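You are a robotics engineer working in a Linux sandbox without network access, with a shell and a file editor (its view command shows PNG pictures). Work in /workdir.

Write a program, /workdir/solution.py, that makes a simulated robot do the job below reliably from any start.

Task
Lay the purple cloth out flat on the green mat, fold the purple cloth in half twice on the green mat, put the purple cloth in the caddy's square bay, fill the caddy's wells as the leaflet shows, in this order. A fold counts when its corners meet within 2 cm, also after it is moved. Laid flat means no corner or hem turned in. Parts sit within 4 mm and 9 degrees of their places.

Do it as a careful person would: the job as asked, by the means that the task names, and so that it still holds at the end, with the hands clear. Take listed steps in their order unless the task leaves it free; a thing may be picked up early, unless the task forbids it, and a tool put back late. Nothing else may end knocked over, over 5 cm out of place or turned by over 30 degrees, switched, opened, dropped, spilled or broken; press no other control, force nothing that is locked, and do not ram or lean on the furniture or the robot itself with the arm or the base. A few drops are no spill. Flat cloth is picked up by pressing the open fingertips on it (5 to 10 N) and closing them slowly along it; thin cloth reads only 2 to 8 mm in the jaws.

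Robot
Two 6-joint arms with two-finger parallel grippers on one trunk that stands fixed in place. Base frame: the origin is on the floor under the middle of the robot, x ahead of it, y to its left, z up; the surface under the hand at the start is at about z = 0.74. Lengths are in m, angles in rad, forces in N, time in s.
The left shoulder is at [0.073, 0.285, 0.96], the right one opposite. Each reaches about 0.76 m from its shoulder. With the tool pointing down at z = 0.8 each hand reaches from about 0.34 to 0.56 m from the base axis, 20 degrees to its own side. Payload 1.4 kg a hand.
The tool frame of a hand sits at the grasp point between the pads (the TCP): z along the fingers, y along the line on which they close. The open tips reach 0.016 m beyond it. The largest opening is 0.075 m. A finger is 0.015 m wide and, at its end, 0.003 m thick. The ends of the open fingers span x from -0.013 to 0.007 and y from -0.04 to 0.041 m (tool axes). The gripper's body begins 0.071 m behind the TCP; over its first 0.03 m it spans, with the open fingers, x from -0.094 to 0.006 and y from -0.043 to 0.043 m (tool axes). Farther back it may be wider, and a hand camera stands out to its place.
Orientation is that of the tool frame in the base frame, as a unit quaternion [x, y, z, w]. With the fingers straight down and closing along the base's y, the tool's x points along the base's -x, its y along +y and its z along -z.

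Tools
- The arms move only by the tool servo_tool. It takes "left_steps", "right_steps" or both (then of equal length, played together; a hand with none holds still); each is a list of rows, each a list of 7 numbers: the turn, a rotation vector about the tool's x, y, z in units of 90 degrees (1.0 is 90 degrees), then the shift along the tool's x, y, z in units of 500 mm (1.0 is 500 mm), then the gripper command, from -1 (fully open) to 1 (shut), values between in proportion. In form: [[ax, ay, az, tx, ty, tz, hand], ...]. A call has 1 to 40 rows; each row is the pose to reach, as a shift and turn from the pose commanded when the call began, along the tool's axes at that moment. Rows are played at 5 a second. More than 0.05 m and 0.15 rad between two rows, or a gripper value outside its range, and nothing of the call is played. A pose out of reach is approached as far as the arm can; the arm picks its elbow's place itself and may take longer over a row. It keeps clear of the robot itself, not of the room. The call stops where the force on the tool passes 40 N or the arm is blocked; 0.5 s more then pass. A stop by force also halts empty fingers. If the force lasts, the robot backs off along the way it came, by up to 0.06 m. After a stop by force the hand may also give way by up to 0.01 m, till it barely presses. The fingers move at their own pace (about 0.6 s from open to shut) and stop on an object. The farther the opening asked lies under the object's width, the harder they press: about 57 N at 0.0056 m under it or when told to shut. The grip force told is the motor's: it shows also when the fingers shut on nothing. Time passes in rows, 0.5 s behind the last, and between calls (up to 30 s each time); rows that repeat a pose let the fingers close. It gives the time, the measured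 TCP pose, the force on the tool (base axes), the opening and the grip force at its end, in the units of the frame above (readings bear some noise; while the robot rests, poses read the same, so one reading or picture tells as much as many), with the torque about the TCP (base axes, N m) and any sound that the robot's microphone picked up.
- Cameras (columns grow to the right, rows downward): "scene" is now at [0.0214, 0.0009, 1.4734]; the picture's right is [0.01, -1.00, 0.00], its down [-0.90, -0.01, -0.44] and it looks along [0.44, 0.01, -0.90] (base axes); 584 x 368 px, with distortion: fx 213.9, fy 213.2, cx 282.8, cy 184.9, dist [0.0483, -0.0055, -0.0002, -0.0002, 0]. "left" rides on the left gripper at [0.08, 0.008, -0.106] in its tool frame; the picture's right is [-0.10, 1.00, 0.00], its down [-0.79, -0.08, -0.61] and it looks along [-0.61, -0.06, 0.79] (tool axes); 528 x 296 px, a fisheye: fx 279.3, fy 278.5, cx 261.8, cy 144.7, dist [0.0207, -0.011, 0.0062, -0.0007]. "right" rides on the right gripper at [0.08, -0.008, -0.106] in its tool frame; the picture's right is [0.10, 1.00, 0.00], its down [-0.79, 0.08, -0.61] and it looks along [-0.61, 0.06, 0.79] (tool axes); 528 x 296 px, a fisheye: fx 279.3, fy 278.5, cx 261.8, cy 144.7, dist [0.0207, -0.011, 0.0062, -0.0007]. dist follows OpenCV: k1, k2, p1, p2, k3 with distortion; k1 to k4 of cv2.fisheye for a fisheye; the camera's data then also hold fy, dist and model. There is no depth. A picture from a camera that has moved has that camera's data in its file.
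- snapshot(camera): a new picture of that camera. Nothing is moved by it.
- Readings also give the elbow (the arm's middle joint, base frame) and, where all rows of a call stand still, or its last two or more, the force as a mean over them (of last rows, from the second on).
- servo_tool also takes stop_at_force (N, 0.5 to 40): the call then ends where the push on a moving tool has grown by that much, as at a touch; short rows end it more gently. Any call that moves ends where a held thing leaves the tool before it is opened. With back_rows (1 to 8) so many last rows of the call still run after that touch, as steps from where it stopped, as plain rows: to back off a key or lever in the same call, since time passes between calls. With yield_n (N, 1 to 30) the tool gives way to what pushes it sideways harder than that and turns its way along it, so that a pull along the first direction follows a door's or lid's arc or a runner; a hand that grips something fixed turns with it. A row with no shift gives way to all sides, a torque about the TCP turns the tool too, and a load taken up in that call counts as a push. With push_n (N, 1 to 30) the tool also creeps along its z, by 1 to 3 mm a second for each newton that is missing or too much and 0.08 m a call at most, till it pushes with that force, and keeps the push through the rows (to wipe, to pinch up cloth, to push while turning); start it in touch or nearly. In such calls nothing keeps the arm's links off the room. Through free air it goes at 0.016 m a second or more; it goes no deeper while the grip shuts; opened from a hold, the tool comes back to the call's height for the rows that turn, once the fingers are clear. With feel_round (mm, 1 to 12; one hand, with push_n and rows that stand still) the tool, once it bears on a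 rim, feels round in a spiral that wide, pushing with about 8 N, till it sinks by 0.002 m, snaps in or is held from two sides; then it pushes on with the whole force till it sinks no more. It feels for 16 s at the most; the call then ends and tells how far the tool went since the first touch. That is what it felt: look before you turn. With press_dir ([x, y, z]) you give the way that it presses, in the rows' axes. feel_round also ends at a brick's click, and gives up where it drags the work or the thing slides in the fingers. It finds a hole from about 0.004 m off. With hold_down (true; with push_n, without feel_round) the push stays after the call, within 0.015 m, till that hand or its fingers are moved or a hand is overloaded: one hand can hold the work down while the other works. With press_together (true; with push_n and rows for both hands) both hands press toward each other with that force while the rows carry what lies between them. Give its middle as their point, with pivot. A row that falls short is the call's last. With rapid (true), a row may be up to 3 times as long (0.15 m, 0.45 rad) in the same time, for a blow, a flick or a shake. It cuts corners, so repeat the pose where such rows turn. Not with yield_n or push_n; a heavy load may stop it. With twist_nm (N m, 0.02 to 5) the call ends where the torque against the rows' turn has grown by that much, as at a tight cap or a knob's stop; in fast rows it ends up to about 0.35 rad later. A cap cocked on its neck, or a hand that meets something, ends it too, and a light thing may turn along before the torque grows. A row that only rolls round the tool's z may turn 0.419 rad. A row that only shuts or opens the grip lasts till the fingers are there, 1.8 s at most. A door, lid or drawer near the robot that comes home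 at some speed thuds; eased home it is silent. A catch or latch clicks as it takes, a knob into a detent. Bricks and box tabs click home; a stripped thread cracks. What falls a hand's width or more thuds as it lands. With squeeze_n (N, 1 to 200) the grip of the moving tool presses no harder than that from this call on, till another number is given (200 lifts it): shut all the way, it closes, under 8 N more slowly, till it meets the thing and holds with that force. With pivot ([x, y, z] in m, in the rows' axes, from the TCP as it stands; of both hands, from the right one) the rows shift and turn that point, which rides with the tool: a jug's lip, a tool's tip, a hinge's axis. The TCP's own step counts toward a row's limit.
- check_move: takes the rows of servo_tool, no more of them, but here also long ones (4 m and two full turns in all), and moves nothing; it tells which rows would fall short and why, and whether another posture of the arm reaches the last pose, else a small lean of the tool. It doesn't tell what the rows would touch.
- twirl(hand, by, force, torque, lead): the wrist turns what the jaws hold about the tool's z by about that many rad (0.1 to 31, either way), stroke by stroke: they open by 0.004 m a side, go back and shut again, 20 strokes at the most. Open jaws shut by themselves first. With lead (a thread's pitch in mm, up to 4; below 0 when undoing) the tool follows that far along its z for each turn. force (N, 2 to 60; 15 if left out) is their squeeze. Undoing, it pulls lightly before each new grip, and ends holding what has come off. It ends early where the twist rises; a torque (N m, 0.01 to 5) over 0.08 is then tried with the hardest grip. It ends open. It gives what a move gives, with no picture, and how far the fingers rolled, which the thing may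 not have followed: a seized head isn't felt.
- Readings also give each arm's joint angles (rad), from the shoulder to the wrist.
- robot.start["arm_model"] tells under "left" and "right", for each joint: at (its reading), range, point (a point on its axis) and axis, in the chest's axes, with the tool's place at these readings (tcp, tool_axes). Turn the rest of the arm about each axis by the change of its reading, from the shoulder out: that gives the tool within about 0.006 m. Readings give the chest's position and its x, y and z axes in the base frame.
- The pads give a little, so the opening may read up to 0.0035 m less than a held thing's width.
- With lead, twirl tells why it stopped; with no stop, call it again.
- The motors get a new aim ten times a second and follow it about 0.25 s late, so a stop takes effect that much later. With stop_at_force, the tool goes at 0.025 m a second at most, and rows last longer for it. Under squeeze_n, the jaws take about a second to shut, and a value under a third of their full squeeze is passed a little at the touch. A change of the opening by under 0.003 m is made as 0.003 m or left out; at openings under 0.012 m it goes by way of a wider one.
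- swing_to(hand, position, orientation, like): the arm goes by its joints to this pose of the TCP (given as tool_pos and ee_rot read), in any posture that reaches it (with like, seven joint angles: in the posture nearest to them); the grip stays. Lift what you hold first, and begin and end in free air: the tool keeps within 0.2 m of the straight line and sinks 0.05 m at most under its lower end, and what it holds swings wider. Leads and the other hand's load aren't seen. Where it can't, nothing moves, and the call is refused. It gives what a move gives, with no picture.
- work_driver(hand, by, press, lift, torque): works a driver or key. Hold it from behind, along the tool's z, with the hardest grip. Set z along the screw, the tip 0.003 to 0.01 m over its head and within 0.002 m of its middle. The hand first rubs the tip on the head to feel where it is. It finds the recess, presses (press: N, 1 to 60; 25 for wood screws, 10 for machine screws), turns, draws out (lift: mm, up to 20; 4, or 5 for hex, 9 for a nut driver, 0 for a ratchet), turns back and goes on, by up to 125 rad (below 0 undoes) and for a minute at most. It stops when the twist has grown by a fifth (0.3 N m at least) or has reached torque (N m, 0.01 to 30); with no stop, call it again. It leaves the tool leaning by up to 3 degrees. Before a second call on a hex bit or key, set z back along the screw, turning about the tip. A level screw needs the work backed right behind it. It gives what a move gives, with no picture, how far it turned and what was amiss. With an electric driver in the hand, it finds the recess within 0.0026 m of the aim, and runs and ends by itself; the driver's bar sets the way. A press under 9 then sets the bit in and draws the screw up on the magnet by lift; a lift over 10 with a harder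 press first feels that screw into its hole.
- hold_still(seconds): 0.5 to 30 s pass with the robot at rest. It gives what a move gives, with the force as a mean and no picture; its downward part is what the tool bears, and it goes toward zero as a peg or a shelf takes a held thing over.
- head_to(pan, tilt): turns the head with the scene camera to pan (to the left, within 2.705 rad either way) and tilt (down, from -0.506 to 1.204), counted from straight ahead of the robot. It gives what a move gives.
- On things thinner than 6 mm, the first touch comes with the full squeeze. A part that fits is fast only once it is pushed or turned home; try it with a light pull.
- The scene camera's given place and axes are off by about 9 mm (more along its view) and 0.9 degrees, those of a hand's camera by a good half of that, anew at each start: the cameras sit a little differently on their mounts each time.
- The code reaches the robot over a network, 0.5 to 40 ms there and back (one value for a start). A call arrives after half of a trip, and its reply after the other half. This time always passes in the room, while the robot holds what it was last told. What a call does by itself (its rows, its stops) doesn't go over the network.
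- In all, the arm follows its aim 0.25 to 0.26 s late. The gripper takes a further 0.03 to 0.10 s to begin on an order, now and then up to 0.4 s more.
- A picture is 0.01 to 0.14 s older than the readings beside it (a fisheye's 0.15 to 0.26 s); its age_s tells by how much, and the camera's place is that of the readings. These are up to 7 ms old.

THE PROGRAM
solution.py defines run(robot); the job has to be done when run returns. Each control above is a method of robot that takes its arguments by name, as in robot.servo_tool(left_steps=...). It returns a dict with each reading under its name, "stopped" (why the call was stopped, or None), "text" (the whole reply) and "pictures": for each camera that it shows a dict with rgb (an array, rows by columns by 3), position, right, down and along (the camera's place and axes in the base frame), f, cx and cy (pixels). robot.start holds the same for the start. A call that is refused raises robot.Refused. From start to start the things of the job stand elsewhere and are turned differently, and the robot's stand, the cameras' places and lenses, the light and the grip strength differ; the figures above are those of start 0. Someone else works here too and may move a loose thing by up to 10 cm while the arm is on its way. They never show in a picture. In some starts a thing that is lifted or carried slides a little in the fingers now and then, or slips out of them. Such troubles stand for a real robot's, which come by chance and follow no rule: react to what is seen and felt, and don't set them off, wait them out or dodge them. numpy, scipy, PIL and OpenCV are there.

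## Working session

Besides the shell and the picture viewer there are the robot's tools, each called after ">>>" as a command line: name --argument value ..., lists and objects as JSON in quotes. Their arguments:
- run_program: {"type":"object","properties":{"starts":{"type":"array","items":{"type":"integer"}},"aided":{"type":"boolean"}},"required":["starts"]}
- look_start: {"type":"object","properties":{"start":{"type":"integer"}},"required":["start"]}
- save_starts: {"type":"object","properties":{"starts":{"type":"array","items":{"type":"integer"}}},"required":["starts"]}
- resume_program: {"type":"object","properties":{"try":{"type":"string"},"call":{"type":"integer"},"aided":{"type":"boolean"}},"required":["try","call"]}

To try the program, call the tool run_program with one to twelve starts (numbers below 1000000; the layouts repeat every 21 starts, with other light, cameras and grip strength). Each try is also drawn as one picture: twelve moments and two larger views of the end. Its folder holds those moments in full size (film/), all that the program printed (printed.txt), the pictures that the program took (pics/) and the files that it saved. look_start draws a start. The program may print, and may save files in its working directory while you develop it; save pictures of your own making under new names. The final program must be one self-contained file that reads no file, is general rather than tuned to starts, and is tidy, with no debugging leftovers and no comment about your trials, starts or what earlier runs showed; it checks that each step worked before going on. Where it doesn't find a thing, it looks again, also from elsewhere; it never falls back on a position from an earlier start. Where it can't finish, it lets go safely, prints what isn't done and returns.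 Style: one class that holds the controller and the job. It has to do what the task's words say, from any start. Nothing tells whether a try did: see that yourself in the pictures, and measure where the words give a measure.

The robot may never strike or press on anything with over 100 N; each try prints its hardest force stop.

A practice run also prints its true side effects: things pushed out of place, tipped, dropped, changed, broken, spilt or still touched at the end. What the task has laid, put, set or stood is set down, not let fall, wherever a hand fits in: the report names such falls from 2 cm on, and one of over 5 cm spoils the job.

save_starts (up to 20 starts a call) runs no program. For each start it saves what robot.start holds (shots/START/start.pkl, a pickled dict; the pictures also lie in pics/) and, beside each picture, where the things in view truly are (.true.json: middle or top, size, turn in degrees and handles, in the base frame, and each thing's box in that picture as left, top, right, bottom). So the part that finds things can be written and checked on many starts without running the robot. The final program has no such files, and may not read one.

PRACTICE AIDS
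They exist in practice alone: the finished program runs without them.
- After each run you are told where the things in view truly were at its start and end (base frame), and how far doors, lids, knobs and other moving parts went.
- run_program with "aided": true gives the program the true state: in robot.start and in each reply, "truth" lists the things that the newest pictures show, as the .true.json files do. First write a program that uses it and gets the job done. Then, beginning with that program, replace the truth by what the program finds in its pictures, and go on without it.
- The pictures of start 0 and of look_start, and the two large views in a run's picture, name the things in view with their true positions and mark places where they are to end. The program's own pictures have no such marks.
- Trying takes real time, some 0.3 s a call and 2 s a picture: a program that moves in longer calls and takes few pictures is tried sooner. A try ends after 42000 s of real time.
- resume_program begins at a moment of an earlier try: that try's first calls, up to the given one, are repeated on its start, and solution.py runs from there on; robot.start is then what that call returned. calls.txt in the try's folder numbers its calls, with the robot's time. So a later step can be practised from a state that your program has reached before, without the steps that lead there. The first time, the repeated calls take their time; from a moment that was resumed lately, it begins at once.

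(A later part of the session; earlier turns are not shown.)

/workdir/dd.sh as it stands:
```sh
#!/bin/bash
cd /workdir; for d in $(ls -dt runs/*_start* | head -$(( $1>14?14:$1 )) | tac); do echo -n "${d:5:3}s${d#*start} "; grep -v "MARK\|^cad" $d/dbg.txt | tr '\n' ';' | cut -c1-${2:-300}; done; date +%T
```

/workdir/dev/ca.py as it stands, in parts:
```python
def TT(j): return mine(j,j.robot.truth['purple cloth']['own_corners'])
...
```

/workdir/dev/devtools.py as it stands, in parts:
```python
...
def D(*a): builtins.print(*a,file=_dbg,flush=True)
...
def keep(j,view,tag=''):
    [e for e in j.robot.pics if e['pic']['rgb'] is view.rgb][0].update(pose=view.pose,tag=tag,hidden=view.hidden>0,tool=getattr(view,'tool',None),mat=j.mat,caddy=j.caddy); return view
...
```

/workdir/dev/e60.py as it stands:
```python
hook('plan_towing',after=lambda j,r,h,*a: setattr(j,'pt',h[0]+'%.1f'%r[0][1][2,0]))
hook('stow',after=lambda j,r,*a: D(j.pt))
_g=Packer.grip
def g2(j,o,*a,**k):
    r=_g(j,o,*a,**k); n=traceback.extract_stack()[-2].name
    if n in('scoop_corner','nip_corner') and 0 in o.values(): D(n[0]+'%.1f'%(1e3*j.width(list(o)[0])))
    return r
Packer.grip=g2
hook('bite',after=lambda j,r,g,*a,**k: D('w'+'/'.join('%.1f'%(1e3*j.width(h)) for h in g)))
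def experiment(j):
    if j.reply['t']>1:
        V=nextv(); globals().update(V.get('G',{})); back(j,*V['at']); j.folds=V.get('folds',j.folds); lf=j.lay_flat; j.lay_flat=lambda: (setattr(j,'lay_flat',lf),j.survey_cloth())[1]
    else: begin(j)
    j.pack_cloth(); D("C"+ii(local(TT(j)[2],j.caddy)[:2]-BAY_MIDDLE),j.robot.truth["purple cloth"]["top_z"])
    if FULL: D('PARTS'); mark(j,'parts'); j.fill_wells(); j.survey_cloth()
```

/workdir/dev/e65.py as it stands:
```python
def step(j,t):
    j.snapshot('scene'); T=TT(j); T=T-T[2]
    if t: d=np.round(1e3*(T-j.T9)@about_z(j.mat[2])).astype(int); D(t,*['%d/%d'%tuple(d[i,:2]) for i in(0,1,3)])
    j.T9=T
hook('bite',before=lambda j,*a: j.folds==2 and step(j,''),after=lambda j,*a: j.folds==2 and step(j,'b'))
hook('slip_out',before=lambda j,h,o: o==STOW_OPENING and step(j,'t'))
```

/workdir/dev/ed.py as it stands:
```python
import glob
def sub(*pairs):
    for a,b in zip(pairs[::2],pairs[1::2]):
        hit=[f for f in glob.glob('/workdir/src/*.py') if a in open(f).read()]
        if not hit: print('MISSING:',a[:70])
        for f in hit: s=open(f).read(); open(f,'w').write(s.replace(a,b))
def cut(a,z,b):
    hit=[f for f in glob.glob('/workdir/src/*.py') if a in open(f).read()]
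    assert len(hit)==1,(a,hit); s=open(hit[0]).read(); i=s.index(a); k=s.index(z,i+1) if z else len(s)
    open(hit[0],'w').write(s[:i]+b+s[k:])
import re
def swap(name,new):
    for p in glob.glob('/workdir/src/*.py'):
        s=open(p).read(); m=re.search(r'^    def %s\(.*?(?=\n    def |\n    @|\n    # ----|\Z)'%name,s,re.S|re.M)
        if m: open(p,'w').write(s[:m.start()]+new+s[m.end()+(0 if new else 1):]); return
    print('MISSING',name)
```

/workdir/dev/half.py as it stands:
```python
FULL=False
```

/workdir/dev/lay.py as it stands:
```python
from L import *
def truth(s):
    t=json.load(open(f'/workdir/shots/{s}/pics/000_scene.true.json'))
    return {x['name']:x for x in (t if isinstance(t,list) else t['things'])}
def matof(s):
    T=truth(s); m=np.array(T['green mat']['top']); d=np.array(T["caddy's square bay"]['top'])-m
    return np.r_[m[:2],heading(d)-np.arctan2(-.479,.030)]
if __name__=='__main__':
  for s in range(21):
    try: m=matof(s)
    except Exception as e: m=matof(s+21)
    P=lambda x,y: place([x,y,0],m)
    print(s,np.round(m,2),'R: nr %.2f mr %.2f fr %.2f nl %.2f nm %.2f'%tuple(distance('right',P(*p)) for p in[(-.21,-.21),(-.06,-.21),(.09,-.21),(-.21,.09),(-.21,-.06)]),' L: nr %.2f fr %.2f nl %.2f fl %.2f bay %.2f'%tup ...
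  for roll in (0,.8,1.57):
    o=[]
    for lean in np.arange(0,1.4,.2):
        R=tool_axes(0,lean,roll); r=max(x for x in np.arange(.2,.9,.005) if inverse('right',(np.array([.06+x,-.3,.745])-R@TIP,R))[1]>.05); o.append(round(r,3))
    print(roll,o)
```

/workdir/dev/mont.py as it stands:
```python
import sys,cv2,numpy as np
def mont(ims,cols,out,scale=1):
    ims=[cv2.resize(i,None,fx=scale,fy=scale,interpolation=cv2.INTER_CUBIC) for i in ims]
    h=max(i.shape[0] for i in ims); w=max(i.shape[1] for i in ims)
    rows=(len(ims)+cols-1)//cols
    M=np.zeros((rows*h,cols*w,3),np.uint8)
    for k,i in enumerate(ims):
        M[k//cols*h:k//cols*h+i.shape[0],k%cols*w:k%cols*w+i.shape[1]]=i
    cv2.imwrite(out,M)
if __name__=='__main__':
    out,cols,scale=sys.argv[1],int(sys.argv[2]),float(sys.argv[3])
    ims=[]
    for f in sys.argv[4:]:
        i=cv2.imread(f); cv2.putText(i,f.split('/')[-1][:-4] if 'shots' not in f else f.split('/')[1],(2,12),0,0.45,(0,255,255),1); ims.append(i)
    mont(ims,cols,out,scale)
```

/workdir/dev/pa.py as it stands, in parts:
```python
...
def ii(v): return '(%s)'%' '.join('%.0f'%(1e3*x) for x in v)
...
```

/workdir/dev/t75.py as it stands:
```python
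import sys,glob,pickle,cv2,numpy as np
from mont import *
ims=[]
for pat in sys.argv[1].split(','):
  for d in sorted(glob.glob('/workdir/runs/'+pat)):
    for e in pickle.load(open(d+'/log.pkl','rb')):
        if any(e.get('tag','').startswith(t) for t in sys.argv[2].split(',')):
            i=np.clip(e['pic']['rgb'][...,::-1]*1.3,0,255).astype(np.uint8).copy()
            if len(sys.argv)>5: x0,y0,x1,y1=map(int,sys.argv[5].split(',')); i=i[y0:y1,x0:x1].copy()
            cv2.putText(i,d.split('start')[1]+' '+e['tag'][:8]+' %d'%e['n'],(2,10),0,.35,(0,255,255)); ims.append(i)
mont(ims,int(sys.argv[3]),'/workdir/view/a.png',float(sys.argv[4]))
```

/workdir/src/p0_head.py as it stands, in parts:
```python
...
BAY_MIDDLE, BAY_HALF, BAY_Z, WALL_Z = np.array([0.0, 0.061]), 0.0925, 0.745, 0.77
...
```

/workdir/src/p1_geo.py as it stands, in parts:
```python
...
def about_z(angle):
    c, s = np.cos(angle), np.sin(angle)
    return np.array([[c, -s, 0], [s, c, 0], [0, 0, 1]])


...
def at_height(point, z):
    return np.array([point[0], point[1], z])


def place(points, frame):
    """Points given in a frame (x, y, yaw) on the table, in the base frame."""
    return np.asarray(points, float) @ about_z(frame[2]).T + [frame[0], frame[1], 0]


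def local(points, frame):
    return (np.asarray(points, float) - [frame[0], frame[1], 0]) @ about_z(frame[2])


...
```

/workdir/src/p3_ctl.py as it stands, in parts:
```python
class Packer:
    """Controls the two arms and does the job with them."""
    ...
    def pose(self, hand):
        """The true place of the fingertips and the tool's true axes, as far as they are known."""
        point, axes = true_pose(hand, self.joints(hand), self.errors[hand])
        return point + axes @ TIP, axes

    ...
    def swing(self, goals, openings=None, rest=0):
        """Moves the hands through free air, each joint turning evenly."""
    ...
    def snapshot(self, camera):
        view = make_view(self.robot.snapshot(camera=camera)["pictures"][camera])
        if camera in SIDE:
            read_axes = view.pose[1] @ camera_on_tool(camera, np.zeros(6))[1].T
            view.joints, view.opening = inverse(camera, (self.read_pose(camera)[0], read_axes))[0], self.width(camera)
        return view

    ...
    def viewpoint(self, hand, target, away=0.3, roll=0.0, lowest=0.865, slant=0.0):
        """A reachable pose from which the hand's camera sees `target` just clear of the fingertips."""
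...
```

```bash
cd /workdir && ./dd.sh 12 420; cd dev; python3 t83.py '182_*' | cut -c1-70
```

```text
182s208 EXC Trouble('the green mat is not to be seen') ['experiment:2193', 'begin:2170', 'find_mat:1088'];
182s199 n7.0;s2.9;@75 open 1.0 s296;w2.6/2.9;@105 A-3/18 B2/13;w8.0;tow143(-21 -131)0deg;@145 A1/10 B3/11 D7/8 M11;w8.0;b -1/0 0/1 -2/-1;t -6/4 -4/-1 -3/2;r-0.5;@171 A-6/14 B-1/11 D2/9 M15;C(-71 71) 0.78;
182s204 n6.5;s2.7;@77 open 1.0 s295;w4.9/16.7;@109 A16/4 B0/-2;w8.4;tow150(-9 -137)2deg;@147 A18/18 B3/-11 D-4/-11 M36;w8.4;b -1/1 0/0 -2/-1;t -12/-13 -5/-14 -10/-20;r-0.6;@179 A5/6 B-2/-25 D-15/-34 M45;C(-72 78) 0.785;
182s194 n2.6;!56  r:meet the other ar;s2.6;@80 open 1.0 s295;w2.6/6.5;@109 A1/16 B6/12;w4.4;tow148(-31 -143)3deg;@149 A0/10 B6/13 D14/15 M21;w7.3;b -6/-8 -1/0 -7/-9;t -15/-16 -1/0 -22/-18;r-0.4;@174 A-20/-13 B4/13 D-15/-11 M35;C(-77 69) 0.784;
182s205 n6.8;s3.0;@78 open 1.0 s294;w2.7/6.8;@109 A7/12 B2/8;w3.8;tow40(-1 -36)0deg;@150 A11/10 B3/6 D17/2 M17;w8.4;b -3/-3 0/0 -8/-5;t 1/-11 1/-6 2/-19;r-0.3;@175 A8/-4 B4/-2 D10/-23 M25;C(-78 71) 0.783;
182s200 n7.5;s2.6;@77 open 1.0 s294;w2.3/7.0;@108 A11/-4 B2/13;w6.5;tow40(-6 -41)2deg;@145 A-8/15 B1/14 D5/22 M23;w8.3;b -1/-2 0/-1 -5/-5;t 0/3 2/1 7/-2;r-0.5;@173 A-8/15 B4/12 D7/15 M17;C(-66 69) 0.779;
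182s191 n3.5;s2.7;@75 open 0.99 s293;!92 1r force on tool passe;w2.4/2.4;@110 A7/11 B2/9;w7.0;tow155(-24 -159)8deg;@150 A9/16 B5/14 D9/16 M18;w6.7;b -1/-1 0/0 -2/-2;t -9/-6 -3/-4 -10/-5;r-0.3;@178 A-2/9 B2/10 D-3/10 M10;C(-62 73) 0.779;
182s206 n3.4;s3.0;@78 open 0.99 s292;w2.3/2.7;@112 A-6/16 B2/7;w4.6;tow143(-24 -133)0deg;@149 A3/6 B0/8 D13/9 M16;w8.0;b -1/0 0/0 -4/-3;t -13/-9 3/1 -15/-15;r-0.7;@180 A-11/-3 B3/9 D-5/-9 M20;C(-74 70) 0.782;
182s193 n6.4;s3.1;@79 open 0.99 s291;w3.1/2.8;@110 A4/9 B5/7;w5.0;tow156(-15 -145)1deg;@149 A4/6 B7/7 D-1/-4 M14;w9.0;b 0/0 0/0 -1/-2;t -5/-5 -2/-3 -2/-11;r-0.7;@182 A-1/0 B4/4 D-5/-18 M24;C(-79 75) 0.78;
182s202 n4.3;n2.9;@84 open 1.0 s290;w2.5/4.0;@114 A1/10 B1/8;w4.0;@148 A5/5 B3/7 D5/-1 M8;w8.6;b 0/-1 0/0 -2/-4;t 3/-7 3/-8 5/-8;r-0.4;@173 A7/-3 B5/-2 D8/-11 M14;C(-56 84) 0.779;
182s189 n3.7;s2.5;@78 open 0.97 s279 NOTFLAT;w4.0/6.5;@104 open 1.0 s294;w2.5/2.8;@134 A4/1 B-5/-26;w5.6;tow71(-8 -72)-0deg;@172 A2/19 B-5/-23 D2/-2 M43;w8.4;b -1/-1 0/1 -7/-5;t 4/-5 -2/4 2/0;r-0.3;@202 A5/13 B-7/-18 D-5/-8 M33;C(-54 75) 0.784;
182s198 !14  l:meet the robot's ;n7.8;s3.0;@78 open 0.98 s258 NOTFLAT;w3.8;@96 open 0.95 s257 NOTFLAT;w3.8/3.0;@124 open 0.98 s285;w4.1;@143 open 0.93 s262 NOTFLAT;w2.4/6.2;@173 A-3/9 B-3/3;w7.8;tow163(-20 -145)-2deg;@212 A2/3 B-1/4 D10/-9 M17;w8.1;b -3/-2 1/1 -5/-4;t -1/-8 -2/-3 2/-7;r-0.5;@241 A-2/-7 B-2/1 D7/-20 M23;C(-83 82) 0.787;
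03:28:54
194 f1 1 u-14 look 99/111 Dmove -0 crease 140 mid 141 left 143 bow -17
200 f1 11 u-13 look 108/113 Dmove -0 crease 134 mid 138 left 146 bow -
206 f1 -6 u-10 look 102/129 Dmove 0 crease 141 mid 138 left 144 bow -1
198 f1 -3 u-8 look 110/110 Dmove -2 crease 139 mid 139 left 143 bow -1
199 f1 -3 u-6 look 94/128 Dmove 0 crease 140 mid 136 left 142 bow -18 
205 f1 7 u-6 look 130/111 Dmove 1 crease 145 mid 143 left 144 bow -14 
189 f1 4 u0 look 104/113 Dmove 0 crease 141 mid 140 left 143 bow -15 C
191 f1 7 u0 look 130/115 Dmove 0 crease 143 mid 142 left 143 bow -17 C
202 f1 1 u0 look 134/114 Dmove 0 crease 143 mid 141 left 144 bow -14 C
193 f1 4 u5 look 129/128 Dmove 0 crease 144 mid 144 left 144 bow -15 C
204 f1 16 u22 look 129/125 Dmove -3 crease 150 mid 148 left 144 bow -1
```

```bash
cd /workdir && ls; for i in $(seq 1 67); do f=dev/e$i.py; echo -n "e$i($(wc -l <$f)): "; grep -oE "^def [a-z_0-9]+|#.*" $f | sed 's/^def //' | grep -v experiment | tr '\n' ' ' | cut -c1-110; echo; done | grep -v "^$" | paste - - | cut -c1-230
```

```text
__pycache__
d2.sh
d3.sh
dbg.sh
dd.sh
dev
mk.sh
pics
runs
safe_169.py
shots
solution.py
src
start0
view
e1(25): run 	e2(20): run 
e3(8): 	e4(16): 
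e5(17): 	e6(14): # outer fingertip 
e7(17): 	e8(17): 
e9(16): # single-hand fold, left edge to right edge 	e10(26): 
e11(11): 	e12(24): 
e13(8): 	e14(15): 
e15(15): 	e16(10): 
e17(): 	e18(): 
e19(): 	e20(12): 
e21(11): 	e22(15): 
e23(33): fold2 	e24(26): fold2 
e25(28): 	e26(14): row 
e27(4): 	e28(16): 
e29(17): 	e30(17): 
e31(17): 	e32(34): 
e33(15): 	e34(24): 
e35(15): peek 	e36(11): 
e37(): 	e38(): 
e39(): 	e40(14): ts 
e41(11): #side',ii(s.side[:2]/100)); note(j,p,w); j.w=w 	e42(6): tcn 
e43(22): tips cor bite2 	e44(19): rel fold2 
e45(16): rel once 	e46(7): 
e47(14): shot held _b1 _ch 	e48(18): shot 
e49(15): rows 	e50(16): rel carry 
e51(15): iron 	e52(23): rel fold2 
e53(13): one td 	e54(6): shot 
e55(13): rel cc so 	e56(43): shot bite2 plain one 
e57(10): shot sc 	e58(4): 
e59(13): drag 	e60(15): g2 
e61(17): _ch who2 g2 	e62(32): disp stow2 
e63(24): 	e64(22): fold2 
e65(6): step 	e66(8): 
e67(7): _so 	bash: dev/e17.py: No such file or directory
grep: dev/e17.py: No such file or directory
bash: dev/e18.py: No such file or directory
grep: dev/e18.py: No such file or directory
bash: dev/e19.py: No such file or directory
grep: dev/e19.py: No such file or directory
bash: dev/e37.py: No such file or directory
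grep: dev/e37.py: No such file or directory
bash: dev/e38.py: No such file or directory
grep: dev/e38.py: No such file or directory
bash: dev/e39.py: No such file or directory
grep: dev/e39.py: No such file or directory
```

```bash
cd /workdir && cat src/p3z_world.py; sed -n 1,30p src/p2_vis.py; ls runs/182_start208/pics
```

```text
    # ---- The things on the table -------------------------------------------------------
    def fit_caddy(self, view, reaches, rings=0):
        """Moves the caddy's frame onto its edges in a picture."""
        frame, given = self.caddy, view.pose

        def pose_for(change):
            return place(local(given[0], frame + change), frame), about_z(-change[2]) @ given[1]

        change, _, count = search_edges(view, pose_for, lambda eye: caddy_edges(frame, eye, self.seated),
                                        np.array([0.008, 0.008, 0.05]), reaches, rings)
        if count >= 20:
            self.caddy = frame + change
        self.poses.update({part: (self.well(part), np.eye(3)) for part in self.seated})

    def measure_caddy(self):
        """Refines the caddy's frame in a hand picture that also shows the mat."""
        self.rise("right")
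        self.swing({"right": self.viewpoint("right", place([0, CADDY_HALF[1], WALL_Z], self.caddy), 0.38, 0, 0.885, 0.4)})
        view = self.look("right", ("mat",))
        self.fit_caddy(view, (9, 5, 2.5), 4)
        self.register("right", view, ("mat", "caddy"))
        self.fit_caddy(view, (2.5,))

    def well(self, part):
        return place(at_height(WELLS[part.well], WELL_Z), self.caddy)

    def survey_table(self):
        """Finds the caddy and the loose parts from the head."""
        self.park()
        for aside in (0.0, -0.5, 0.4):
            view = self.scene(aside)
            guess = caddy_guess(view, self.mat)
            if guess is not None:
                if self.caddy is None or (np.abs(guess - self.caddy) > [0.018, 0.018, 0.1]).any():
                    self.caddy = guess
                    self.fit_caddy(view, (3, 2.5, 2.5), 4)
                    self.measure_caddy()
                self.find_parts(view)
                return view
        raise Trouble("the caddy is not to be seen")

    def table_spots(self, step):
        """The spots on the table, short of the leaflet, at which a part may be."""
        spots = grid(self.mat, np.arange(-0.274, 0.2, step), np.arange(-0.76, 0.22, step), TABLE_Z).reshape(-1, 3)
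        return spots[gap_to_box(local(spots, self.caddy), *LEAFLET_ROOM) > 0.01]

    def resting(self, part, spots):
        """The spots at the height at which the part rests there: on the table, on the caddy or in a well."""
        inside = local(spots, self.caddy)[:, :2]
        wells = np.delete(WELLS, [other.well for other in self.seated], 0)
        wells = wells[wells[:, 2] > part.radius]
        heights = np.select([(cdist(inside, wells[:, :2]) < wells[:, 2] - part.radius + 0.002).any(1),
                             gap_to_box(inside, -CADDY_HALF, CADDY_HALF) > 0, inside[:, 1] > BAY_MIDDLE[1] - BAY_HALF],
                            [WELL_Z, TABLE_Z, STACK_Z], BLOCK_Z)
        return np.c_[spots[:, :2], heights]

    def find_parts(self, view):
        """Gives each loose part the pose in which it fits the picture best, the clearest part first."""
        table, guesses = self.table_spots(0.004), {}
        for part in self.loose():
            spots, lost = self.resting(part, table), part in self.lost
            spots = spots if lost else spots[spots[:, 2] == TABLE_Z]
            guesses[part] = misfits, _, _ = part_guesses([view], part, spots, np.arange(0, 6.2, 0.35) if lost else ())
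            if part in self.poses:
                misfits += np.interp(np.linalg.norm((spots - spot_under(part, self.poses[part]))[:, :2], axis=1),
                                     [0.005, 0.02, 0.12, 0.3], [0, 0.02, 0.04, 0.08])
            for spot in self.lost.get(part, ()):
                misfits += 0.06 * (np.linalg.norm(spots - spot, axis=1) < 0.025)
        for part in self.seated + [None] * len(guesses):
            if part is None:
                part = min(guesses, key=lambda part: guesses[part][0].min())
                misfits, feet, postures = guesses.pop(part)
                posture, spot = np.unravel_index(misfits.argmin(), misfits.shape)
                self.poses[part] = feet[posture][spot], postures[posture]
            for other, (misfits, feet, postures) in guesses.items():
                for row, foot, axes in zip(misfits, feet, postures):
                    core = foot + np.array([0.15, 0.5, 0.85])[:, None, None] * other.height * axes[:, 2]
                    row[gap_to_part(core, part, self.poses[part]).min(0) < other.radius - 0.006] = 1

    def lose(self, part, *spots):
        """Notes that a part may now lie anywhere; if it was sought so before, also the spots where it is not."""
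        self.lost[part] = self.lost[part] + spots if part in self.lost else ()

    def loose(self):
        return [part for part in PARTS if part not in self.seated]

    def clearance(self, pose, opening, moved=()):
        """How far the fingers, and how far the rest of the hand, stay from the things on the table.

        `moved` gives the pose of a part that is between the fingers.
        """
        gaps, moved = [], dict(moved)
        for points, fingers in zip(hand_points(round(opening, 3)), (True, False)):
            points = pose[0] + points @ pose[1].T
            inside = local(points, self.caddy)
            top = [CADDY_HALF[0], BAY_MIDDLE[1] - BAY_HALF, BLOCK_Z] if fingers else [*CADDY_HALF, WALL_Z]
            gap = [gap_to_box(inside, [*-CADDY_HALF, 0], top), points[:, 2] - TABLE_Z + fingers,
                   gap_to_box(inside - np.outer(inside[:, 2] - TABLE_Z, [0.35, 0, 0]), *LEAFLET_ROOM)]
            gap += [gap_to_part(points, part, pose) for part, pose in {**self.poses, **moved}.items() if not (fingers and part in moved)]
            gaps.append(np.min(gap))
        return gaps

# ---- Pictures --------------------------------------------------------------------------
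def half_level(core, strength):
    """Grows the sure part of a coloured patch out to where the colour has fallen by half."""
    core = cv2.morphologyEx(core.astype(np.float32), cv2.MORPH_OPEN, np.ones((3, 3), np.uint8))
    weight = cv2.GaussianBlur(core, (0, 0), 2.5)
    level = cv2.GaussianBlur(core * strength, (0, 0), 2.5) / (weight + 1e-6)
    return ((weight > 0.03) & (strength > 0.55 * level) | (weight > 0.8)).astype(np.float32)


def make_view(picture):
    """A picture with its lens, its pose and colour measures that do not depend on the light."""
    image = cv2.GaussianBlur(picture["rgb"].astype(np.float32), (0, 0), 0.8)
    logs, value = np.log(image + 6), image.mean(2)
    red, blue = logs[..., 0] - logs[..., 1], logs[..., 2] - logs[..., 1]
    grey = (np.abs(red) < 0.25) & (np.abs(blue) < 0.3)
    white = grey & (value >= np.percentile(value[grey], 92)) if grey.any() else ~grey
    red, blue = red - np.median(red[white]), blue - np.median(blue[white])
    colour = image / np.median(image[white], 0)
    axes = Rotation.from_matrix(np.c_[picture["right"], picture["down"], picture["along"]]).as_matrix()
    return SimpleNamespace(
        rgb=picture["rgb"], pose=(np.array(picture["position"], float), axes),
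        focal=np.array([picture["f"], picture["fy"]]), centre=np.array([picture["cx"], picture["cy"]]),
        lens=np.array(picture["dist"]), fisheye=picture["model"] == "fisheye",
        red=red, blue=blue, value=value / np.median(value[white]), colour=colour,
        green=((red < -0.25) & (blue < -0.02) & (blue > red)).astype(np.float32),
        purple=half_level((red > 0.1) & (blue > 0.28) & (blue > red), colour @ np.float32([-0.5, -0.5, 1])),
        hidden=np.zeros(value.shape, np.float32))


000_left.json
000_left.png
000_right.json
000_right.png
000_scene.json
000_scene.png
007_scene.json
007_scene.png
010_scene.json
010_scene.png
013_scene.json
013_scene.png
016_scene.json
016_scene.png
020_scene.json
020_scene.png
021_left.json
021_left.png
022_right.json
022_right.png
```

```bash
cd /workdir && sed -n '/def find_mat/,/def calibrate/p' src/p3_ctl.py; python3 -c "
import cv2,numpy as np
cv2.imwrite('view/a.png',np.hstack([cv2.imread('runs/182_start208/pics/%s.png'%n) for n in('007_scene','010_scene')]))"
```

```text
    def find_mat(self):
        """Turns the head till the mat is found, then centres it between mat and caddy."""
        for pan in (0.0, 0.6, -0.6):
            self.turn_head(pan)
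            view = self.snapshot("scene")
            steps = np.arange(-1.0, 1.0, 0.004)
            points = grid((0, 0, 0), steps[steps > 0.05], steps, MAT_Z)
            green = cv2.morphologyEx((sample(view.green, project(view, points)) > 0.5).astype(np.uint8),
                                     cv2.MORPH_OPEN, np.ones((5, 5), np.uint8))
            count, labels, stats, _ = cv2.connectedComponentsWithStats(green)
            if count < 2 or stats[1:, 4].max() * 0.004 ** 2 < 0.08:
                continue
            patch = points[labels == 1 + stats[1:, 4].argmax()]
            yaw = wrap(np.radians(cv2.minAreaRect(patch[:, :2].astype(np.float32))[2]), np.pi / 2)
            square = local(patch, (0, 0, yaw))
            middle = place([square[:, 0].max() - MAT_HALF, square[:, 1].min() + MAT_HALF, 0], (0, 0, yaw))
            self.mat = np.r_[middle[:2], yaw]
            self.gaze = heading(place([0, -0.2, TABLE_Z], self.mat))
            self.turn_head(self.gaze)
            view = self.snapshot("scene")
            given, frame = view.pose, self.mat

            def pose_for(change):
                eye, axes = compose(given, nudged((np.zeros(3), np.eye(3)), change))
                moved = frame + change[6:]
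                return place(local(eye, moved), frame), about_z(-change[8]) @ axes

            change, _, count = fit_edges(view, pose_for, lambda eye: mat_edges(frame),
                                         np.array([0.007] * 3 + [0.01] * 3 + [0.05, 0.05, 0.1]), (12, 7, 4, 2.5))
            if count > 60:
                self.mat, self.scene_change = frame + change[6:], change[:6]
                return
        raise Trouble("the green mat is not to be seen")

    def calibrate(self, hand):
```

View /workdir/view/a.png

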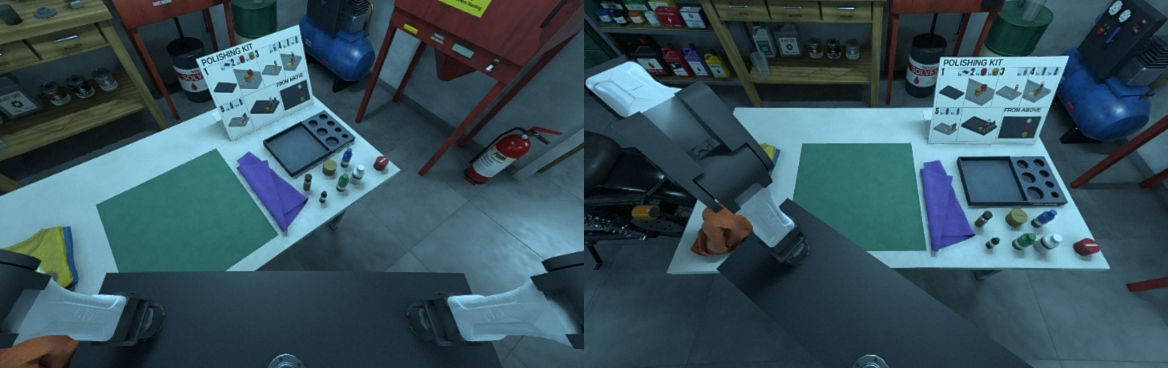

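```bash
cd /workdir/dev && cat > t87.py <<'P'
import glob,cv2,numpy as np,collections
def casts(f):
    im=cv2.GaussianBlur(cv2.imread(f)[...,::-1].astype(np.float32),(0,0),.8)[::2,::2]; l=np.log(im+6); v=im.mean(2); r=l[...,0]-l[...,1]; b=l[...,2]-l[...,1]
    g=(abs(r)<.25)&(abs(b)<.3); w=g&(v>=np.percentile(v[g],92)) if g.any() else ~g
    old=np.median(r[w]),np.median(b[w]),np.median(v[w])
    low=im.min(2); p=low>=np.percentile(low,98.5); r0,b0=np.clip(np.median(r[p]),-.35,.35),np.clip(np.median(b[p]),-.35,.35)
    g=(abs(r-r0)<.25)&(abs(b-b0)<.3); w=g&(v>=np.percentile(v[g],92)) if g.any() else ~g
    return (*old,np.median(r[w]),np.median(b[w]),np.median(v[w]))
rows=collections.defaultdict(list)
for d in sorted(glob.glob('/workdir/runs/18[12]_*')+glob.glob('/workdir/runs/167_*')):
    for cam in('scene','left','right'):
        F=sorted(glob.glob(d+'/pics/*_%s.png'%cam))[:-1]; C=np.array([casts(f) for f in F]); m=np.median(C,0)
        rows[cam].append(m[3:5])
        for f,c in zip(F,C):
            eo,en=abs(c[:2]-m[3:5]).max(),abs(c[3:5]-m[3:5]).max()
            if max(eo,en)>.07 or abs(c[2]/c[5]-1)>.08: print(f[14:],np.round(c,2),np.round(m[3:5],2))
for k,v in rows.items(): print(k,np.round([np.min(v,0),np.max(v,0),np.std(v,0)],2).tolist())
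P
python3 t87.py | tail -32
```

```text
167_start136/pics/015_left.png [-3.0000e-02  0.0000e+00  2.2911e+02 -3.0000e-02  0.0000e+00  2.2900e+02] [-0.01 -0.07]
167_start136/pics/056_left.png [-2.000e-02 -0.000e+00  2.158e+02 -2.000e-02 -0.000e+00  2.158e+02] [-0.01 -0.07]
167_start136/pics/037_right.png [-6.0000e-02  0.0000e+00  2.1814e+02 -6.0000e-02  0.0000e+00  2.1778e+02] [-0.02 -0.08]
167_start136/pics/042_right.png [-6.0000e-02  0.0000e+00  2.2867e+02 -6.0000e-02  0.0000e+00  2.2861e+02] [-0.02 -0.08]
167_start136/pics/214_right.png [-2.0000e-02 -0.0000e+00  2.1921e+02 -2.0000e-02 -0.0000e+00  2.1921e+02] [-0.02 -0.08]
167_start136/pics/396_right.png [-4.0000e-02 -0.0000e+00  2.0717e+02 -4.0000e-02 -0.0000e+00  2.0713e+02] [-0.02 -0.08]
181_start163/pics/177_right.png [0.0000e+00 1.0000e-02 2.1200e+02 0.0000e+00 1.0000e-02 2.1205e+02] [ 0.03 -0.09]
181_start170/pics/037_right.png [ 0.0000e+00 -1.0000e-02  1.8694e+02  0.0000e+00 -1.0000e-02  1.8694e+02] [ 0.08 -0.12]
181_start170/pics/042_right.png [  0.    -0.   176.98   0.    -0.   176.98] [ 0.08 -0.12]
182_start191/pics/037_right.png [-2.0000e-02 -0.0000e+00  1.7160e+02 -2.0000e-02 -0.0000e+00  1.7161e+02] [ 0.03 -0.08]
182_start202/pics/178_right.png [-4.0000e-02  1.0000e-02  2.0316e+02 -4.0000e-02  0.0000e+00  2.0204e+02] [-0.02 -0.06]
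182_start208/pics/000_scene.png [-2.0000e-01  7.0000e-02  1.1308e+02 -3.3000e-01  9.0000e-02  2.0215e+02] [-0.34  0.1 ]
182_start208/pics/007_scene.png [-1.3000e-01 -8.0000e-02  9.6780e+01 -3.4000e-01  1.0000e-01  1.8704e+02] [-0.34  0.1 ]
182_start208/pics/010_scene.png [-1.9000e-01  9.0000e-02  9.9900e+01 -3.4000e-01  1.0000e-01  1.9197e+02] [-0.34  0.1 ]
182_start208/pics/013_scene.png [-1.5000e-01  9.0000e-02  8.9720e+01 -3.4000e-01  1.0000e-01  1.8708e+02] [-0.34  0.1 ]
182_start208/pics/016_scene.png [-2.2000e-01 -1.5000e-01  1.3242e+02 -3.4000e-01  1.0000e-01  1.8927e+02] [-0.34  0.1 ]
scene [[-0.3400000035762787, -0.11999999731779099], [0.05999999865889549, 0.10000000149011612], [0.05999999865889549, 0.03999999910593033]]
left [[-0.03999999910593033, -0.11999999731779099], [0.07000000029802322, -0.0], [0.029999999329447746, 0.029999999329447746]]
right [[-0.019999999552965164, -0.11999999731779099], [0.07999999821186066, -0.029999999329447746], [0.019999999552965164, 0.019999999552965164]]
```

```bash
cd /workdir/dev && python3 - <<'P'
from ed import *
sub('''    grey = (np.abs(red) < 0.25) & (np.abs(blue) < 0.3)
''','''    fisheye, palest = picture["model"] == "fisheye", image.min(2) >= np.percentile(image.min(2), 98.5)
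    cast = np.clip([np.median(red[palest]), np.median(blue[palest])], *np.multiply((-1, 1), 0.1 if fisheye else 0.5))
    grey = (np.abs(red - cast[0]) < 0.25) & (np.abs(blue - cast[1]) < 0.3)
''','fisheye=picture["model"] == "fisheye",','fisheye=fisheye,')
P
cat e62.py e63.py e59.py e57.py | cut -c1-260; python3 t75.py '182_start19[348],182_start20[56],181_start176' stow 4 0.6
```

```text
def disp(j,tag,absolute=False):
    j.scene(); T=local(TT(j),j.mat); d=(T-j.T0)[:,:2]; d=d if absolute else d-d[2]
    D(tag,*[n+'%d/%d'%tuple(np.round(1e3*v)) for n,v in zip('ABCD',d) if absolute or n!='C'])
def stow2(self,shape,V):
    stack, size, _ = cloth_box(shape, self.mat[2]); hand='right'
    edge = place([0, -size[1] / 2, STACK_Z], stack)
    self.swing({hand: self.viewpoint(hand, edge, 0.28)}, {hand: FULL_OPENING})
    seen = cloth_box(cloth_near(self.look(hand), at_height(stack, STACK_Z), 0.15), stack[2])[2]
    edge, closing = seen[0] + (0.5 + STOW_ASIDE / 0.15) * (seen[3] - seen[0]), heading(seen[3] - seen[0]) + np.pi / 2
    pose, route = self.plan_towing(hand, edge, closing)
    if 'under' in V:
        axes=pose[1]; o=V.get('open',.045); way=towards(closing); y=axes[:,1]*np.sign(axes[:,1]@way)
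        low=at_height(edge,MAT_Z+.005*abs(axes[2,0])+.002)
        p=(low-.012*way+o/2*y,axes)
        self.hover({hand:p},o); self.touch_down({hand:p},V.get('force',4.),.018)
        point,ax,_=forward(hand,self.command[hand]); n=6; push=(.012+V['under'])*way
        self.play({hand:[inverse(hand,(point+push*(i+1)/n,ax))[0] for i in range(n)]})
        disp(self,'under',True); self.look(hand)
        sh=np.r_[np.linspace(0,1,7),1]
        self.play({hand:[inverse(hand,(point+push-s*(o/2-.004)*y*[V.get('back',1),V.get('back',1),.7],ax))[0] for s in sh]},{hand:o*(1-sh)},squeeze_n=20)
        self.grip({hand:0.},squeeze_n=200); pinned=self.pose(hand)[0]
    else:
        self.hover({hand: pose}, FULL_OPENING)
        pinned = self.bite({hand: pose}, closing, STACK_BITE,V.get('lead',.012))[hand]
    disp(self,'w%.1f'%(1e3*self.width(hand)),True); self.look(hand)
    self.carry({hand: [(at_height(pinned, 0.765), pose[1])] + route}, 0.015)
    self.settle({hand: route[-1][0]}, 0.003, 1)
    disp(self,'towed'); self.look(hand)
    self.slip_out(hand)
def experiment(j):
    V=nextv(); back(j,*V['at']); globals().update({k:v for k,v in V.items() if k.isupper()})
    s=j.survey_cloth(); j.T0=local(TT(j),j.mat); stow2(j,s,V); j.survey_cloth(); disp(j,'END'); bayshot(j)
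import json
def experiment(j):
    global CORNER_BITE
    begin(j); s=j.lay_flat(); rng=np.random.default_rng(int(1e6*j.mat[0])); out=[]; bite=j.bite
    for k,depth in enumerate(rng.permutation([.014,.018,.022,.026,.032,.018,.022])):
        CORNER_BITE=float(depth); lead=float(rng.choice([.004,.012])); rel=int(rng.integers(3)); j.bite=lambda g,c,d: bite(g,c,d,lead)
        T0=TT(j)
        try: hold,fr=j.take_near_hem(s)
        except Trouble as e: D(e); break
        f=towards(fr[2]); P={h:j.pose(h) for h in SIDE}; w0={h:j.width(h) for h in SIDE}
        ax={h:jaw_axes(fr[2],.4,SPLAY*SIDE[h],hold[h][1]) for h in SIDE}
        j.follow({h:[(at_height(P[h][0],.8)+.004*SIDE[h]*np.cross(UP,f)-.003*f,ax[h])] for h in SIDE},.02,adapt=True); R={}
        for h,a,b in(('left',1,2),('right',0,3)):
            v=j.look(h); T=TT(j); tip=v.tool[0]+v.tool[1]@TIP
            R[h]=dict(h=h,k=k,depth=CORNER_BITE,lead=lead,rel=rel,w0=w0[h],w=j.width(h),z=float((T[a]-tip)@v.tool[1][:,2]),pleat=.3-np.linalg.norm(tip-T[b]),len0=np.linalg.norm(T0[a]-T0[b]),at=(P[h][0]-T0[a])@f)
        z=(.758,.758,.772)[rel]; G={h:at_height(P[h][0],z)-.009*f for h in SIDE}
        j.follow({h:[(G[h],ax[h])] for h in SIDE},.02,adapt=True); j.settle(G,.002,1); G={h:j.pose(h)[0] for h in SIDE}
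        if rel==0: j.grip({h:.025 for h in SIDE},2)
        else:
            sh=np.linspace(0,1,6)[1:]; C={h:forward(h,j.command[h]) for h in SIDE}
            j.play({h:[inverse(h,(C[h][0]-(.004+.023*x)*f,C[h][1]))[0] for x in sh] for h in SIDE},{h:.05*sh for h in SIDE})
        s=j.survey_cloth(); T=TT(j)
        for h,a,b in(('left',1,2),('right',0,3)): R[h].update(len1=np.linalg.norm(T[a]-T[b]),land=(G[h]-T[a])@f,zc=T[a][2]); out.append(R[h])
        json.dump(out,open('out.json','w'))
def drag(j,h,end,way,fl,L=.33):
    c=j.mat[2]+way; e=M(j,*end)
    def P(s,z,t): return at_height(e+s*towards(c),z),jaw_axes(c,t,0,fl)
    t,R=j.pose(h); j.carry({h:[(t+.12*UP,R),P(.2,1.1,.5),P(L,1.09,.8)]}); j.reply=j.robot.hold_still(seconds=1.)
    j.carry({h:[P(L*(1-s),z,.8-.4*s) for s,z in ((.3,1.03),(.57,.965),(.79,.89),(.92,.82),(1,.755))]})
    T=TT(j); j.grip({h:.03},3); t=j.pose(h)[0]; s=j.survey_cloth(); T=TT(j); D(j.robot.truth['purple cloth']['lies_open'],ii(np.linalg.norm(T-t,axis=1))); return s
def experiment(j):
    back(j,'154_start61','end'); h='left'; s=j.survey_cloth(); rng=np.random.default_rng(1)
    for k in range(11):
      with j.handling_cloth():
        C=[c for c in s.corners if c.point[0]>.25 and distance(h,c.point)<.55 and (k==0 or np.linalg.norm(c.point-M(j,0,.05))>.06)]; c=C[rng.integers(len(C))] if k else max(C,key=lambda c:c.share*(c.share<.4)); cl=heading(-c.outward); fl=better_flipped(h,(c.po
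        g={h:j.plan_bite(h,c.point,cl,CORNER_BITE,.1,fl)}; j.hover(g,FULL_OPENING); j.bite(g,cl,CORNER_BITE)
        s=drag(j,h,(0,.05),-1.57,True)
def shot(j,h,tag):
    j.reply=j.robot.hold_still(seconds=.5); v=j.snapshot(h); v.hidden=np.zeros((296,528)); v.pose=compose(true_pose(h,v.joints,j.errors[h]),j.mount[h]); keep(j,v,'XB'+tag)
    t,R=j.pose(h); D(tag,'w%.1f'%(1e3*j.width(h)),ii((TT(j)[0]-t)@R),'lowtip z%.0f'%(1e3*(t[2]-abs(R[2,1])*j.width(h)/2)))
def sc(self,hand,poses):
    self.hover({hand: poses[0]}, 0.03, rise=0.03); self.look(hand); self.follow({hand: poses[:1]}, 0.012); self.settle({hand: poses[0][0]}, 0.002)
    for i in (1,2,3): self.follow({hand: poses[i:i+1]}, 0.006); shot(self,hand,'s%d'%i)
    self.grip({hand: 0.0}, 4, squeeze_n=200); shot(self,hand,'g'); t,R=self.pose(hand); self.follow({hand:[(t+.05*UP,R)]},adapt=True); shot(self,hand,'up')
Packer.scoop_corner=sc
def experiment(j):
    V=nextv(); back(j,*V['at']); j.spread(*j.take_free_hem(j.choose_hem(j.survey_cloth()))); j.survey_cloth()
```

View /workdir/view/a.png

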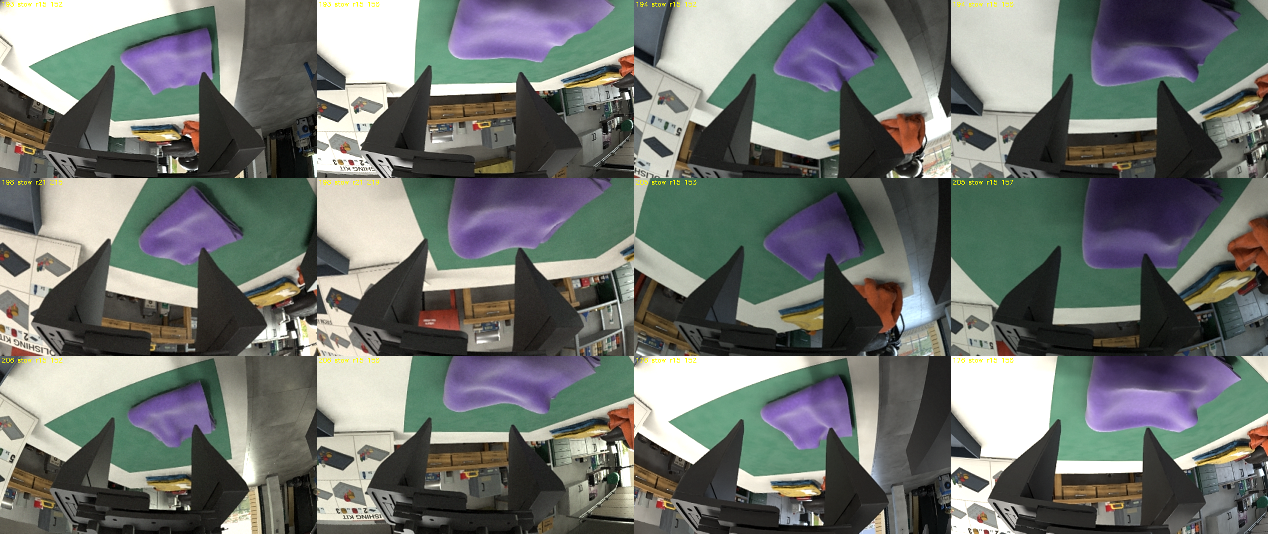

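```bash
cd /workdir && sed -n '/^def towing_track/,/^def [a-z]/p' src/p1_geo.py; sed -n '/^def jaw_axes/,/^def [a-z]/p' src/p1_geo.py; sed -n '/    def follow/,/    def swing/p' src/p3_ctl.py | head -60
cat > dev/e68.py <<'P'
_c=Packer.carry
def c2(j,routes,step=.02):
    if traceback.extract_stack()[-2].name!='stow': return _c(j,routes,step)
    (h,R),=routes.items(); bay=np.r_[place(at_height(BAY_MIDDLE,0),j.caddy)[:2],j.caddy[2]]
    j.snapshot('scene'); T9=TT(j)-TT(j)[2]
    for ch in [[0]]+np.array_split(np.arange(1,len(R)),7):
        _c(j,{h:[R[i] for i in ch]},step)
        if 'watch' in VAR:
            try: j.swing({'left':j.viewpoint('left',TT(j).mean(0)*.6+.4*j.pose(h)[0],.25,0,.86,.9)})
            except Exception as e: pass
            v=j.snapshot('left'); keep(j,v,'XT')
        j.snapshot('scene'); T=TT(j); d=np.round(1e3*(T-T[2]-T9)@about_z(j.mat[2])).astype(int)
        D('  tip',ii(local(j.pose(h)[0],bay)),'C',ii(local(T[2],bay)),*['%d/%d'%tuple(d[i,:2]) for i in(0,1,3)])
Packer.carry=c2
VAR={}
P
grep -n "def viewpoint" -A14 src/p3_ctl.py
```

```text
def towing_track(start, trailing, end, oversteer):
    """Stations (x, y, heading of the tail) for towing the folded cloth down the y axis so that it arrives straight."""
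    head, track = at_height(start, 0), []
    tail = head + TOWED_LENGTH * towards(trailing)
    for y in np.linspace(start[1], end[1], 16)[1:]:
        most = 0.8 * abs(head[1] - y)
        head = np.array([np.clip(end[0] - oversteer * (tail[0] - end[0]), head[0] - most, head[0] + most), y, 0])
        tail = head + TOWED_LENGTH * unit(tail - head)
        track.append((head[0], y, heading(tail - head)))
    return track


def tool_axes(facing, lean=0.0, roll=0.0):
def jaw_axes(closing, tilt=0.0, lean=0.0, flipped=False):
    """Fingers down and closing along the heading `closing`, their tips tilted that way and leaning across it."""
    return about_z(closing - np.pi / 2) @ about_x(tilt) @ about_y(-lean) @ about_z(np.pi * flipped) @ DOWN


def holding_pose(foot, height, facing, lean):
    def follow(self, routes, step=0.03, openings=None, rest=0, adapt=False, **options):
        """Moves the fingertips in straight lines, the hands passing their n-th poses together.

        With `adapt` the hands lean and roll away from the given axes where their reach calls for it.
        """
        paths, last = {hand: [] for hand in routes}, {hand: self.pose(hand) for hand in routes}
        for stage in zip(*routes.values()):
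            goals = dict(zip(routes, stage))
            count = 1 + int(max(stride(last[hand], goals[hand], step, min(0.12, 6 * step)) for hand in goals))
            for hand, goal in goals.items():
                poses = [between(last[hand], goal, (i + 1) / count) for i in range(count)]
                paths[hand] += [self.solve(hand, self.reach(hand, *pose, give=0.03) if adapt else pose)[0]
                                for pose in poses]
            last = goals
        return self.drive(paths, openings, rest, **options)

    def swing(self, goals, openings=None, rest=0):
272:    def viewpoint(self, hand, target, away=0.3, roll=0.0, lowest=0.865, slant=0.0):
273-        """A reachable pose from which the hand's camera sees `target` just clear of the fingertips."""
274-        facing, (eye, lens) = bearing(hand, target), self.mount[hand]
275-        sight, options = unit(lens @ [0, -0.27, 1]), []
276-        for swivel, lean in product((0, 0.5, -0.5, 1, -1), np.arange(-0.7, 0.75, 0.05)):
277-            axes = tool_axes(facing, lean, roll + swivel)
278-            cost = abs(np.arccos(-(axes @ sight)[2]) - slant) + abs(swivel)
279-            options += [(cost + 3 * extra, (target - axes @ (eye + (away + extra) * sight - TIP), axes))
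280-                        for extra in np.arange(0, 0.2, 0.02)]
281-        for _, pose in sorted(options, key=lambda option: option[0]):
282-            if pose[0][2] >= lowest and distance(hand, pose[0]) > 0.15 and inverse(hand, (pose[0] - pose[1] @ TIP, pose[1]))[1] > 0.25:
283-                return pose
284-        raise Trouble(f"the {hand} hand cannot look at {np.round(target, 2).tolist()}")
285-
286-    def find_mat(self):
```

```bash
cd /workdir && sed -i 's/^VAR={}/VAR={"watch":1}/' dev/e68.py && echo "[dict(at=('182_start194',149),folds=2),dict(at=('182_start205',150),folds=2),dict(at=('182_start206',149),folds=2)]" > dev/variant.txt && echo 0 > dev/count.txt && ./mk.sh dev/cl.py dev/pa.py dev/ca.py dev/half.py dev/e60.py dev/e65.py dev/e68.py
```

```text
NO ATTR pt 2184
```

>>> resume_program --try "182_start194" --call 149 --aided true

```text
start 194: the program ran to its end; ended at 307 s after 64 calls; force stops 0; side effects: none; picture: runs/183_start194/film.png
truly, at the start (base frame, m): purple cloth middle [0.496, 0.03, 0.749], its own corners [[0.598, -0.005, 0.762], [0.313, 0.033, 0.766], [0.369, 0.037, 0.748], [0.652, 0.101, 0.743]], 43% lying open; green mat top [0.483, 0.324, 0.741], turned -77.0 degrees; caddy's square bay top [0.617, -0.136, 0.745], turned -77.0 degrees; wax tin middle [0.435, -0.325, 0.76], turned 78.0 degrees; chrome paste tin middle [0.519, -0.397, 0.76], turned 119.0 degrees; alloy polish bottle middle [0.332, -0.085, 0.782], turned -128.0 degrees; touch-up paint bottle middle [0.457, -0.171, 0.77], turned 120.0 degrees; visor spray bottle middle [0.402, -0.161, 0.785], turned -155.0 degrees; saddle soap bottle middle [0.453, -0.089, 0.78], turned -150.0 degrees; spoke brush middle [0.43, -0.229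, 0.777], turned -91.0 degrees
truly, at the end (base frame, m):
```

>>> resume_program --try "182_start205" --call 150 --aided true

```text
start 205: the program ran to its end; ended at 302 s after 64 calls; force stops 0; side effects: none; picture: runs/184_start205/film.png
truly, at the start (base frame, m): purple cloth middle [0.491, -0.181, 0.749], its own corners [[0.589, -0.226, 0.762], [0.309, -0.16, 0.766], [0.366, -0.162, 0.748], [0.654, -0.126, 0.743]], 43% lying open; green mat top [0.507, 0.113, 0.741], turned -83.0 degrees; caddy's square bay top [0.595, -0.358, 0.745], turned -83.0 degrees; wax tin middle [0.443, -0.524, 0.76], turned 32.0 degrees; chrome paste tin middle [0.367, -0.46, 0.76], turned -83.0 degrees; alloy polish bottle middle [0.317, -0.226, 0.782], turned -176.0 degrees; touch-up paint bottle middle [0.448, -0.423, 0.77], turned -144.0 degrees; visor spray bottle middle [0.449, -0.604, 0.785], turned -143.0 degrees; saddle soap bottle middle [0.365, -0.396, 0.78], turned 143.0 degrees; spoke brush middle [0.441, -0.335, 0.777], turned 30.0 degrees
truly, at the end (base frame, m):
```

>>> resume_program --try "182_start206" --call 149 --aided true

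```text
start 206: the program ran to its end; ended at 324 s after 66 calls; force stops 0; side effects: none; picture: runs/185_start206/film.png
truly, at the start (base frame, m): purple cloth middle [0.489, 0.094, 0.749], its own corners [[0.573, 0.027, 0.762], [0.317, 0.157, 0.766], [0.371, 0.142, 0.748], [0.659, 0.109, 0.743]], 43% lying open; green mat top [0.574, 0.376, 0.741], turned -97.0 degrees; caddy's square bay top [0.547, -0.103, 0.745], turned -97.0 degrees; wax tin middle [0.394, -0.046, 0.76], turned 115.0 degrees; chrome paste tin middle [0.305, -0.215, 0.76], turned 105.0 degrees; alloy polish bottle middle [0.362, -0.145, 0.782], turned 16.0 degrees; touch-up paint bottle middle [0.297, -0.124, 0.77], turned 53.0 degrees; visor spray bottle middle [0.376, -0.301, 0.785], turned -156.0 degrees; saddle soap bottle middle [0.306, -0.041, 0.78], turned -69.0 degrees; spoke brush middle [0.387, -0.24, 0.777], turned -69.0 degrees; caddy middle [0.54, -0.163, 0.755], turned -97.0 degrees
truly, at the end (base frame, m):
```

```bash
cd /workdir && ./dd.sh 3 900 | tr ';' '\n'; cd dev; python3 t75.py '18[345]_*' XT 4 0.6
```

```text
183s194 0
@2 A0/10 B6/13 D14/15 M21
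w7.3
b -5/-4 -1/1 -6/-5
  tip (-146 324 763) C (-229 425 744) -1/4 0/1 -2/5
  tip (-87 246 773) C (-203 324 744) -6/-8 -4/1 -10/-5
  tip (-44 197 787) C (-166 258 744) -5/-9 -5/1 -11/-6
  tip (-7 146 788) C (-129 203 743) -5/-9 -5/0 -12/-6
  tip (18 97 800) C (-88 176 743) -7/-8 -2/-1 -10/-5
  tip (7 47 795) C (-83 145 743) -9/-14 0/1 -18/-8
  tip (5 -3 789) C (-68 96 779) -18/-10 0/-10 -24/-19
  tip (1 -50 770) C (-64 79 748) -17/-14 0/-5 -26/-16
t -17/-14 0/-5 -25/-16
r-0.4
@59 A-22/-7 B6/10 D-17/-4 M33
C(-64 78) 0.778

184s205 1
@2 A11/10 B3/6 D17/2 M17
w7.2
b -2/-1 0/0 -9/-7
  tip (-149 520 760) C (-216 640 744) 1/0 0/0 0/2
  tip (-61 407 770) C (-188 479 744) -6/3 -4/0 1/6
  tip (4 330 772) C (-122 382 744) -7/3 -4/1 2/7
  tip (7 255 769) C (-99 349 744) -2/0 -1/-1 2/2
  tip (2 175 788) C (-92 280 744) -2/-1 0/-1 1/1
  tip (1 97 803) C (-87 192 743) -2/-1 0/-1 0/2
  tip (-2 23 797) C (-82 125 750) -4/-1 0/0 -4/2
  tip (-4 -49 769) C (-72 81 748) -6/-6 -2/-5 -8/-6
t -6/-6 -1/-5 -7/-6
r-0.3
@59 A2/3 B2/1 D1/-11 M14
C(-73 77) 0.779

185s206 2
@2 A3/6 B0/8 D13/9 M16
w8.4
b -2/-1 1/-1 -5/-3
!23  l:meet the other ar
  tip (-127 330 765) C (-217 431 744) -1/1 0/1 -1/1
  tip (-77 249 768) C (-194 336 744) -1/1 -1/1 -1/2
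  tip (-32 196 783) C (-155 266 745) -2/0 -2/0 -2/2
  tip (7 145 797) C (-116 198 743) -3/1 -3/1 -3/4
  tip (25 94 798) C (-84 180 743) 0/1 0/1 0/2
  tip (15 48 800) C (-71 157 743) -1/0 2/0 -2/0
  tip (13 -1 792) C (-73 95 779) -6/-7 3/-4 -5/-7
  tip (11 -47 774) C (-73 77 748) -7/-5 2/-1 -5/-7
t -8/-4 2/-1 -5/-7
r-0.7
@61 A-7/1 B3/7 D3/-1 M12
C(-74 73) 0.781

04:10:40
```

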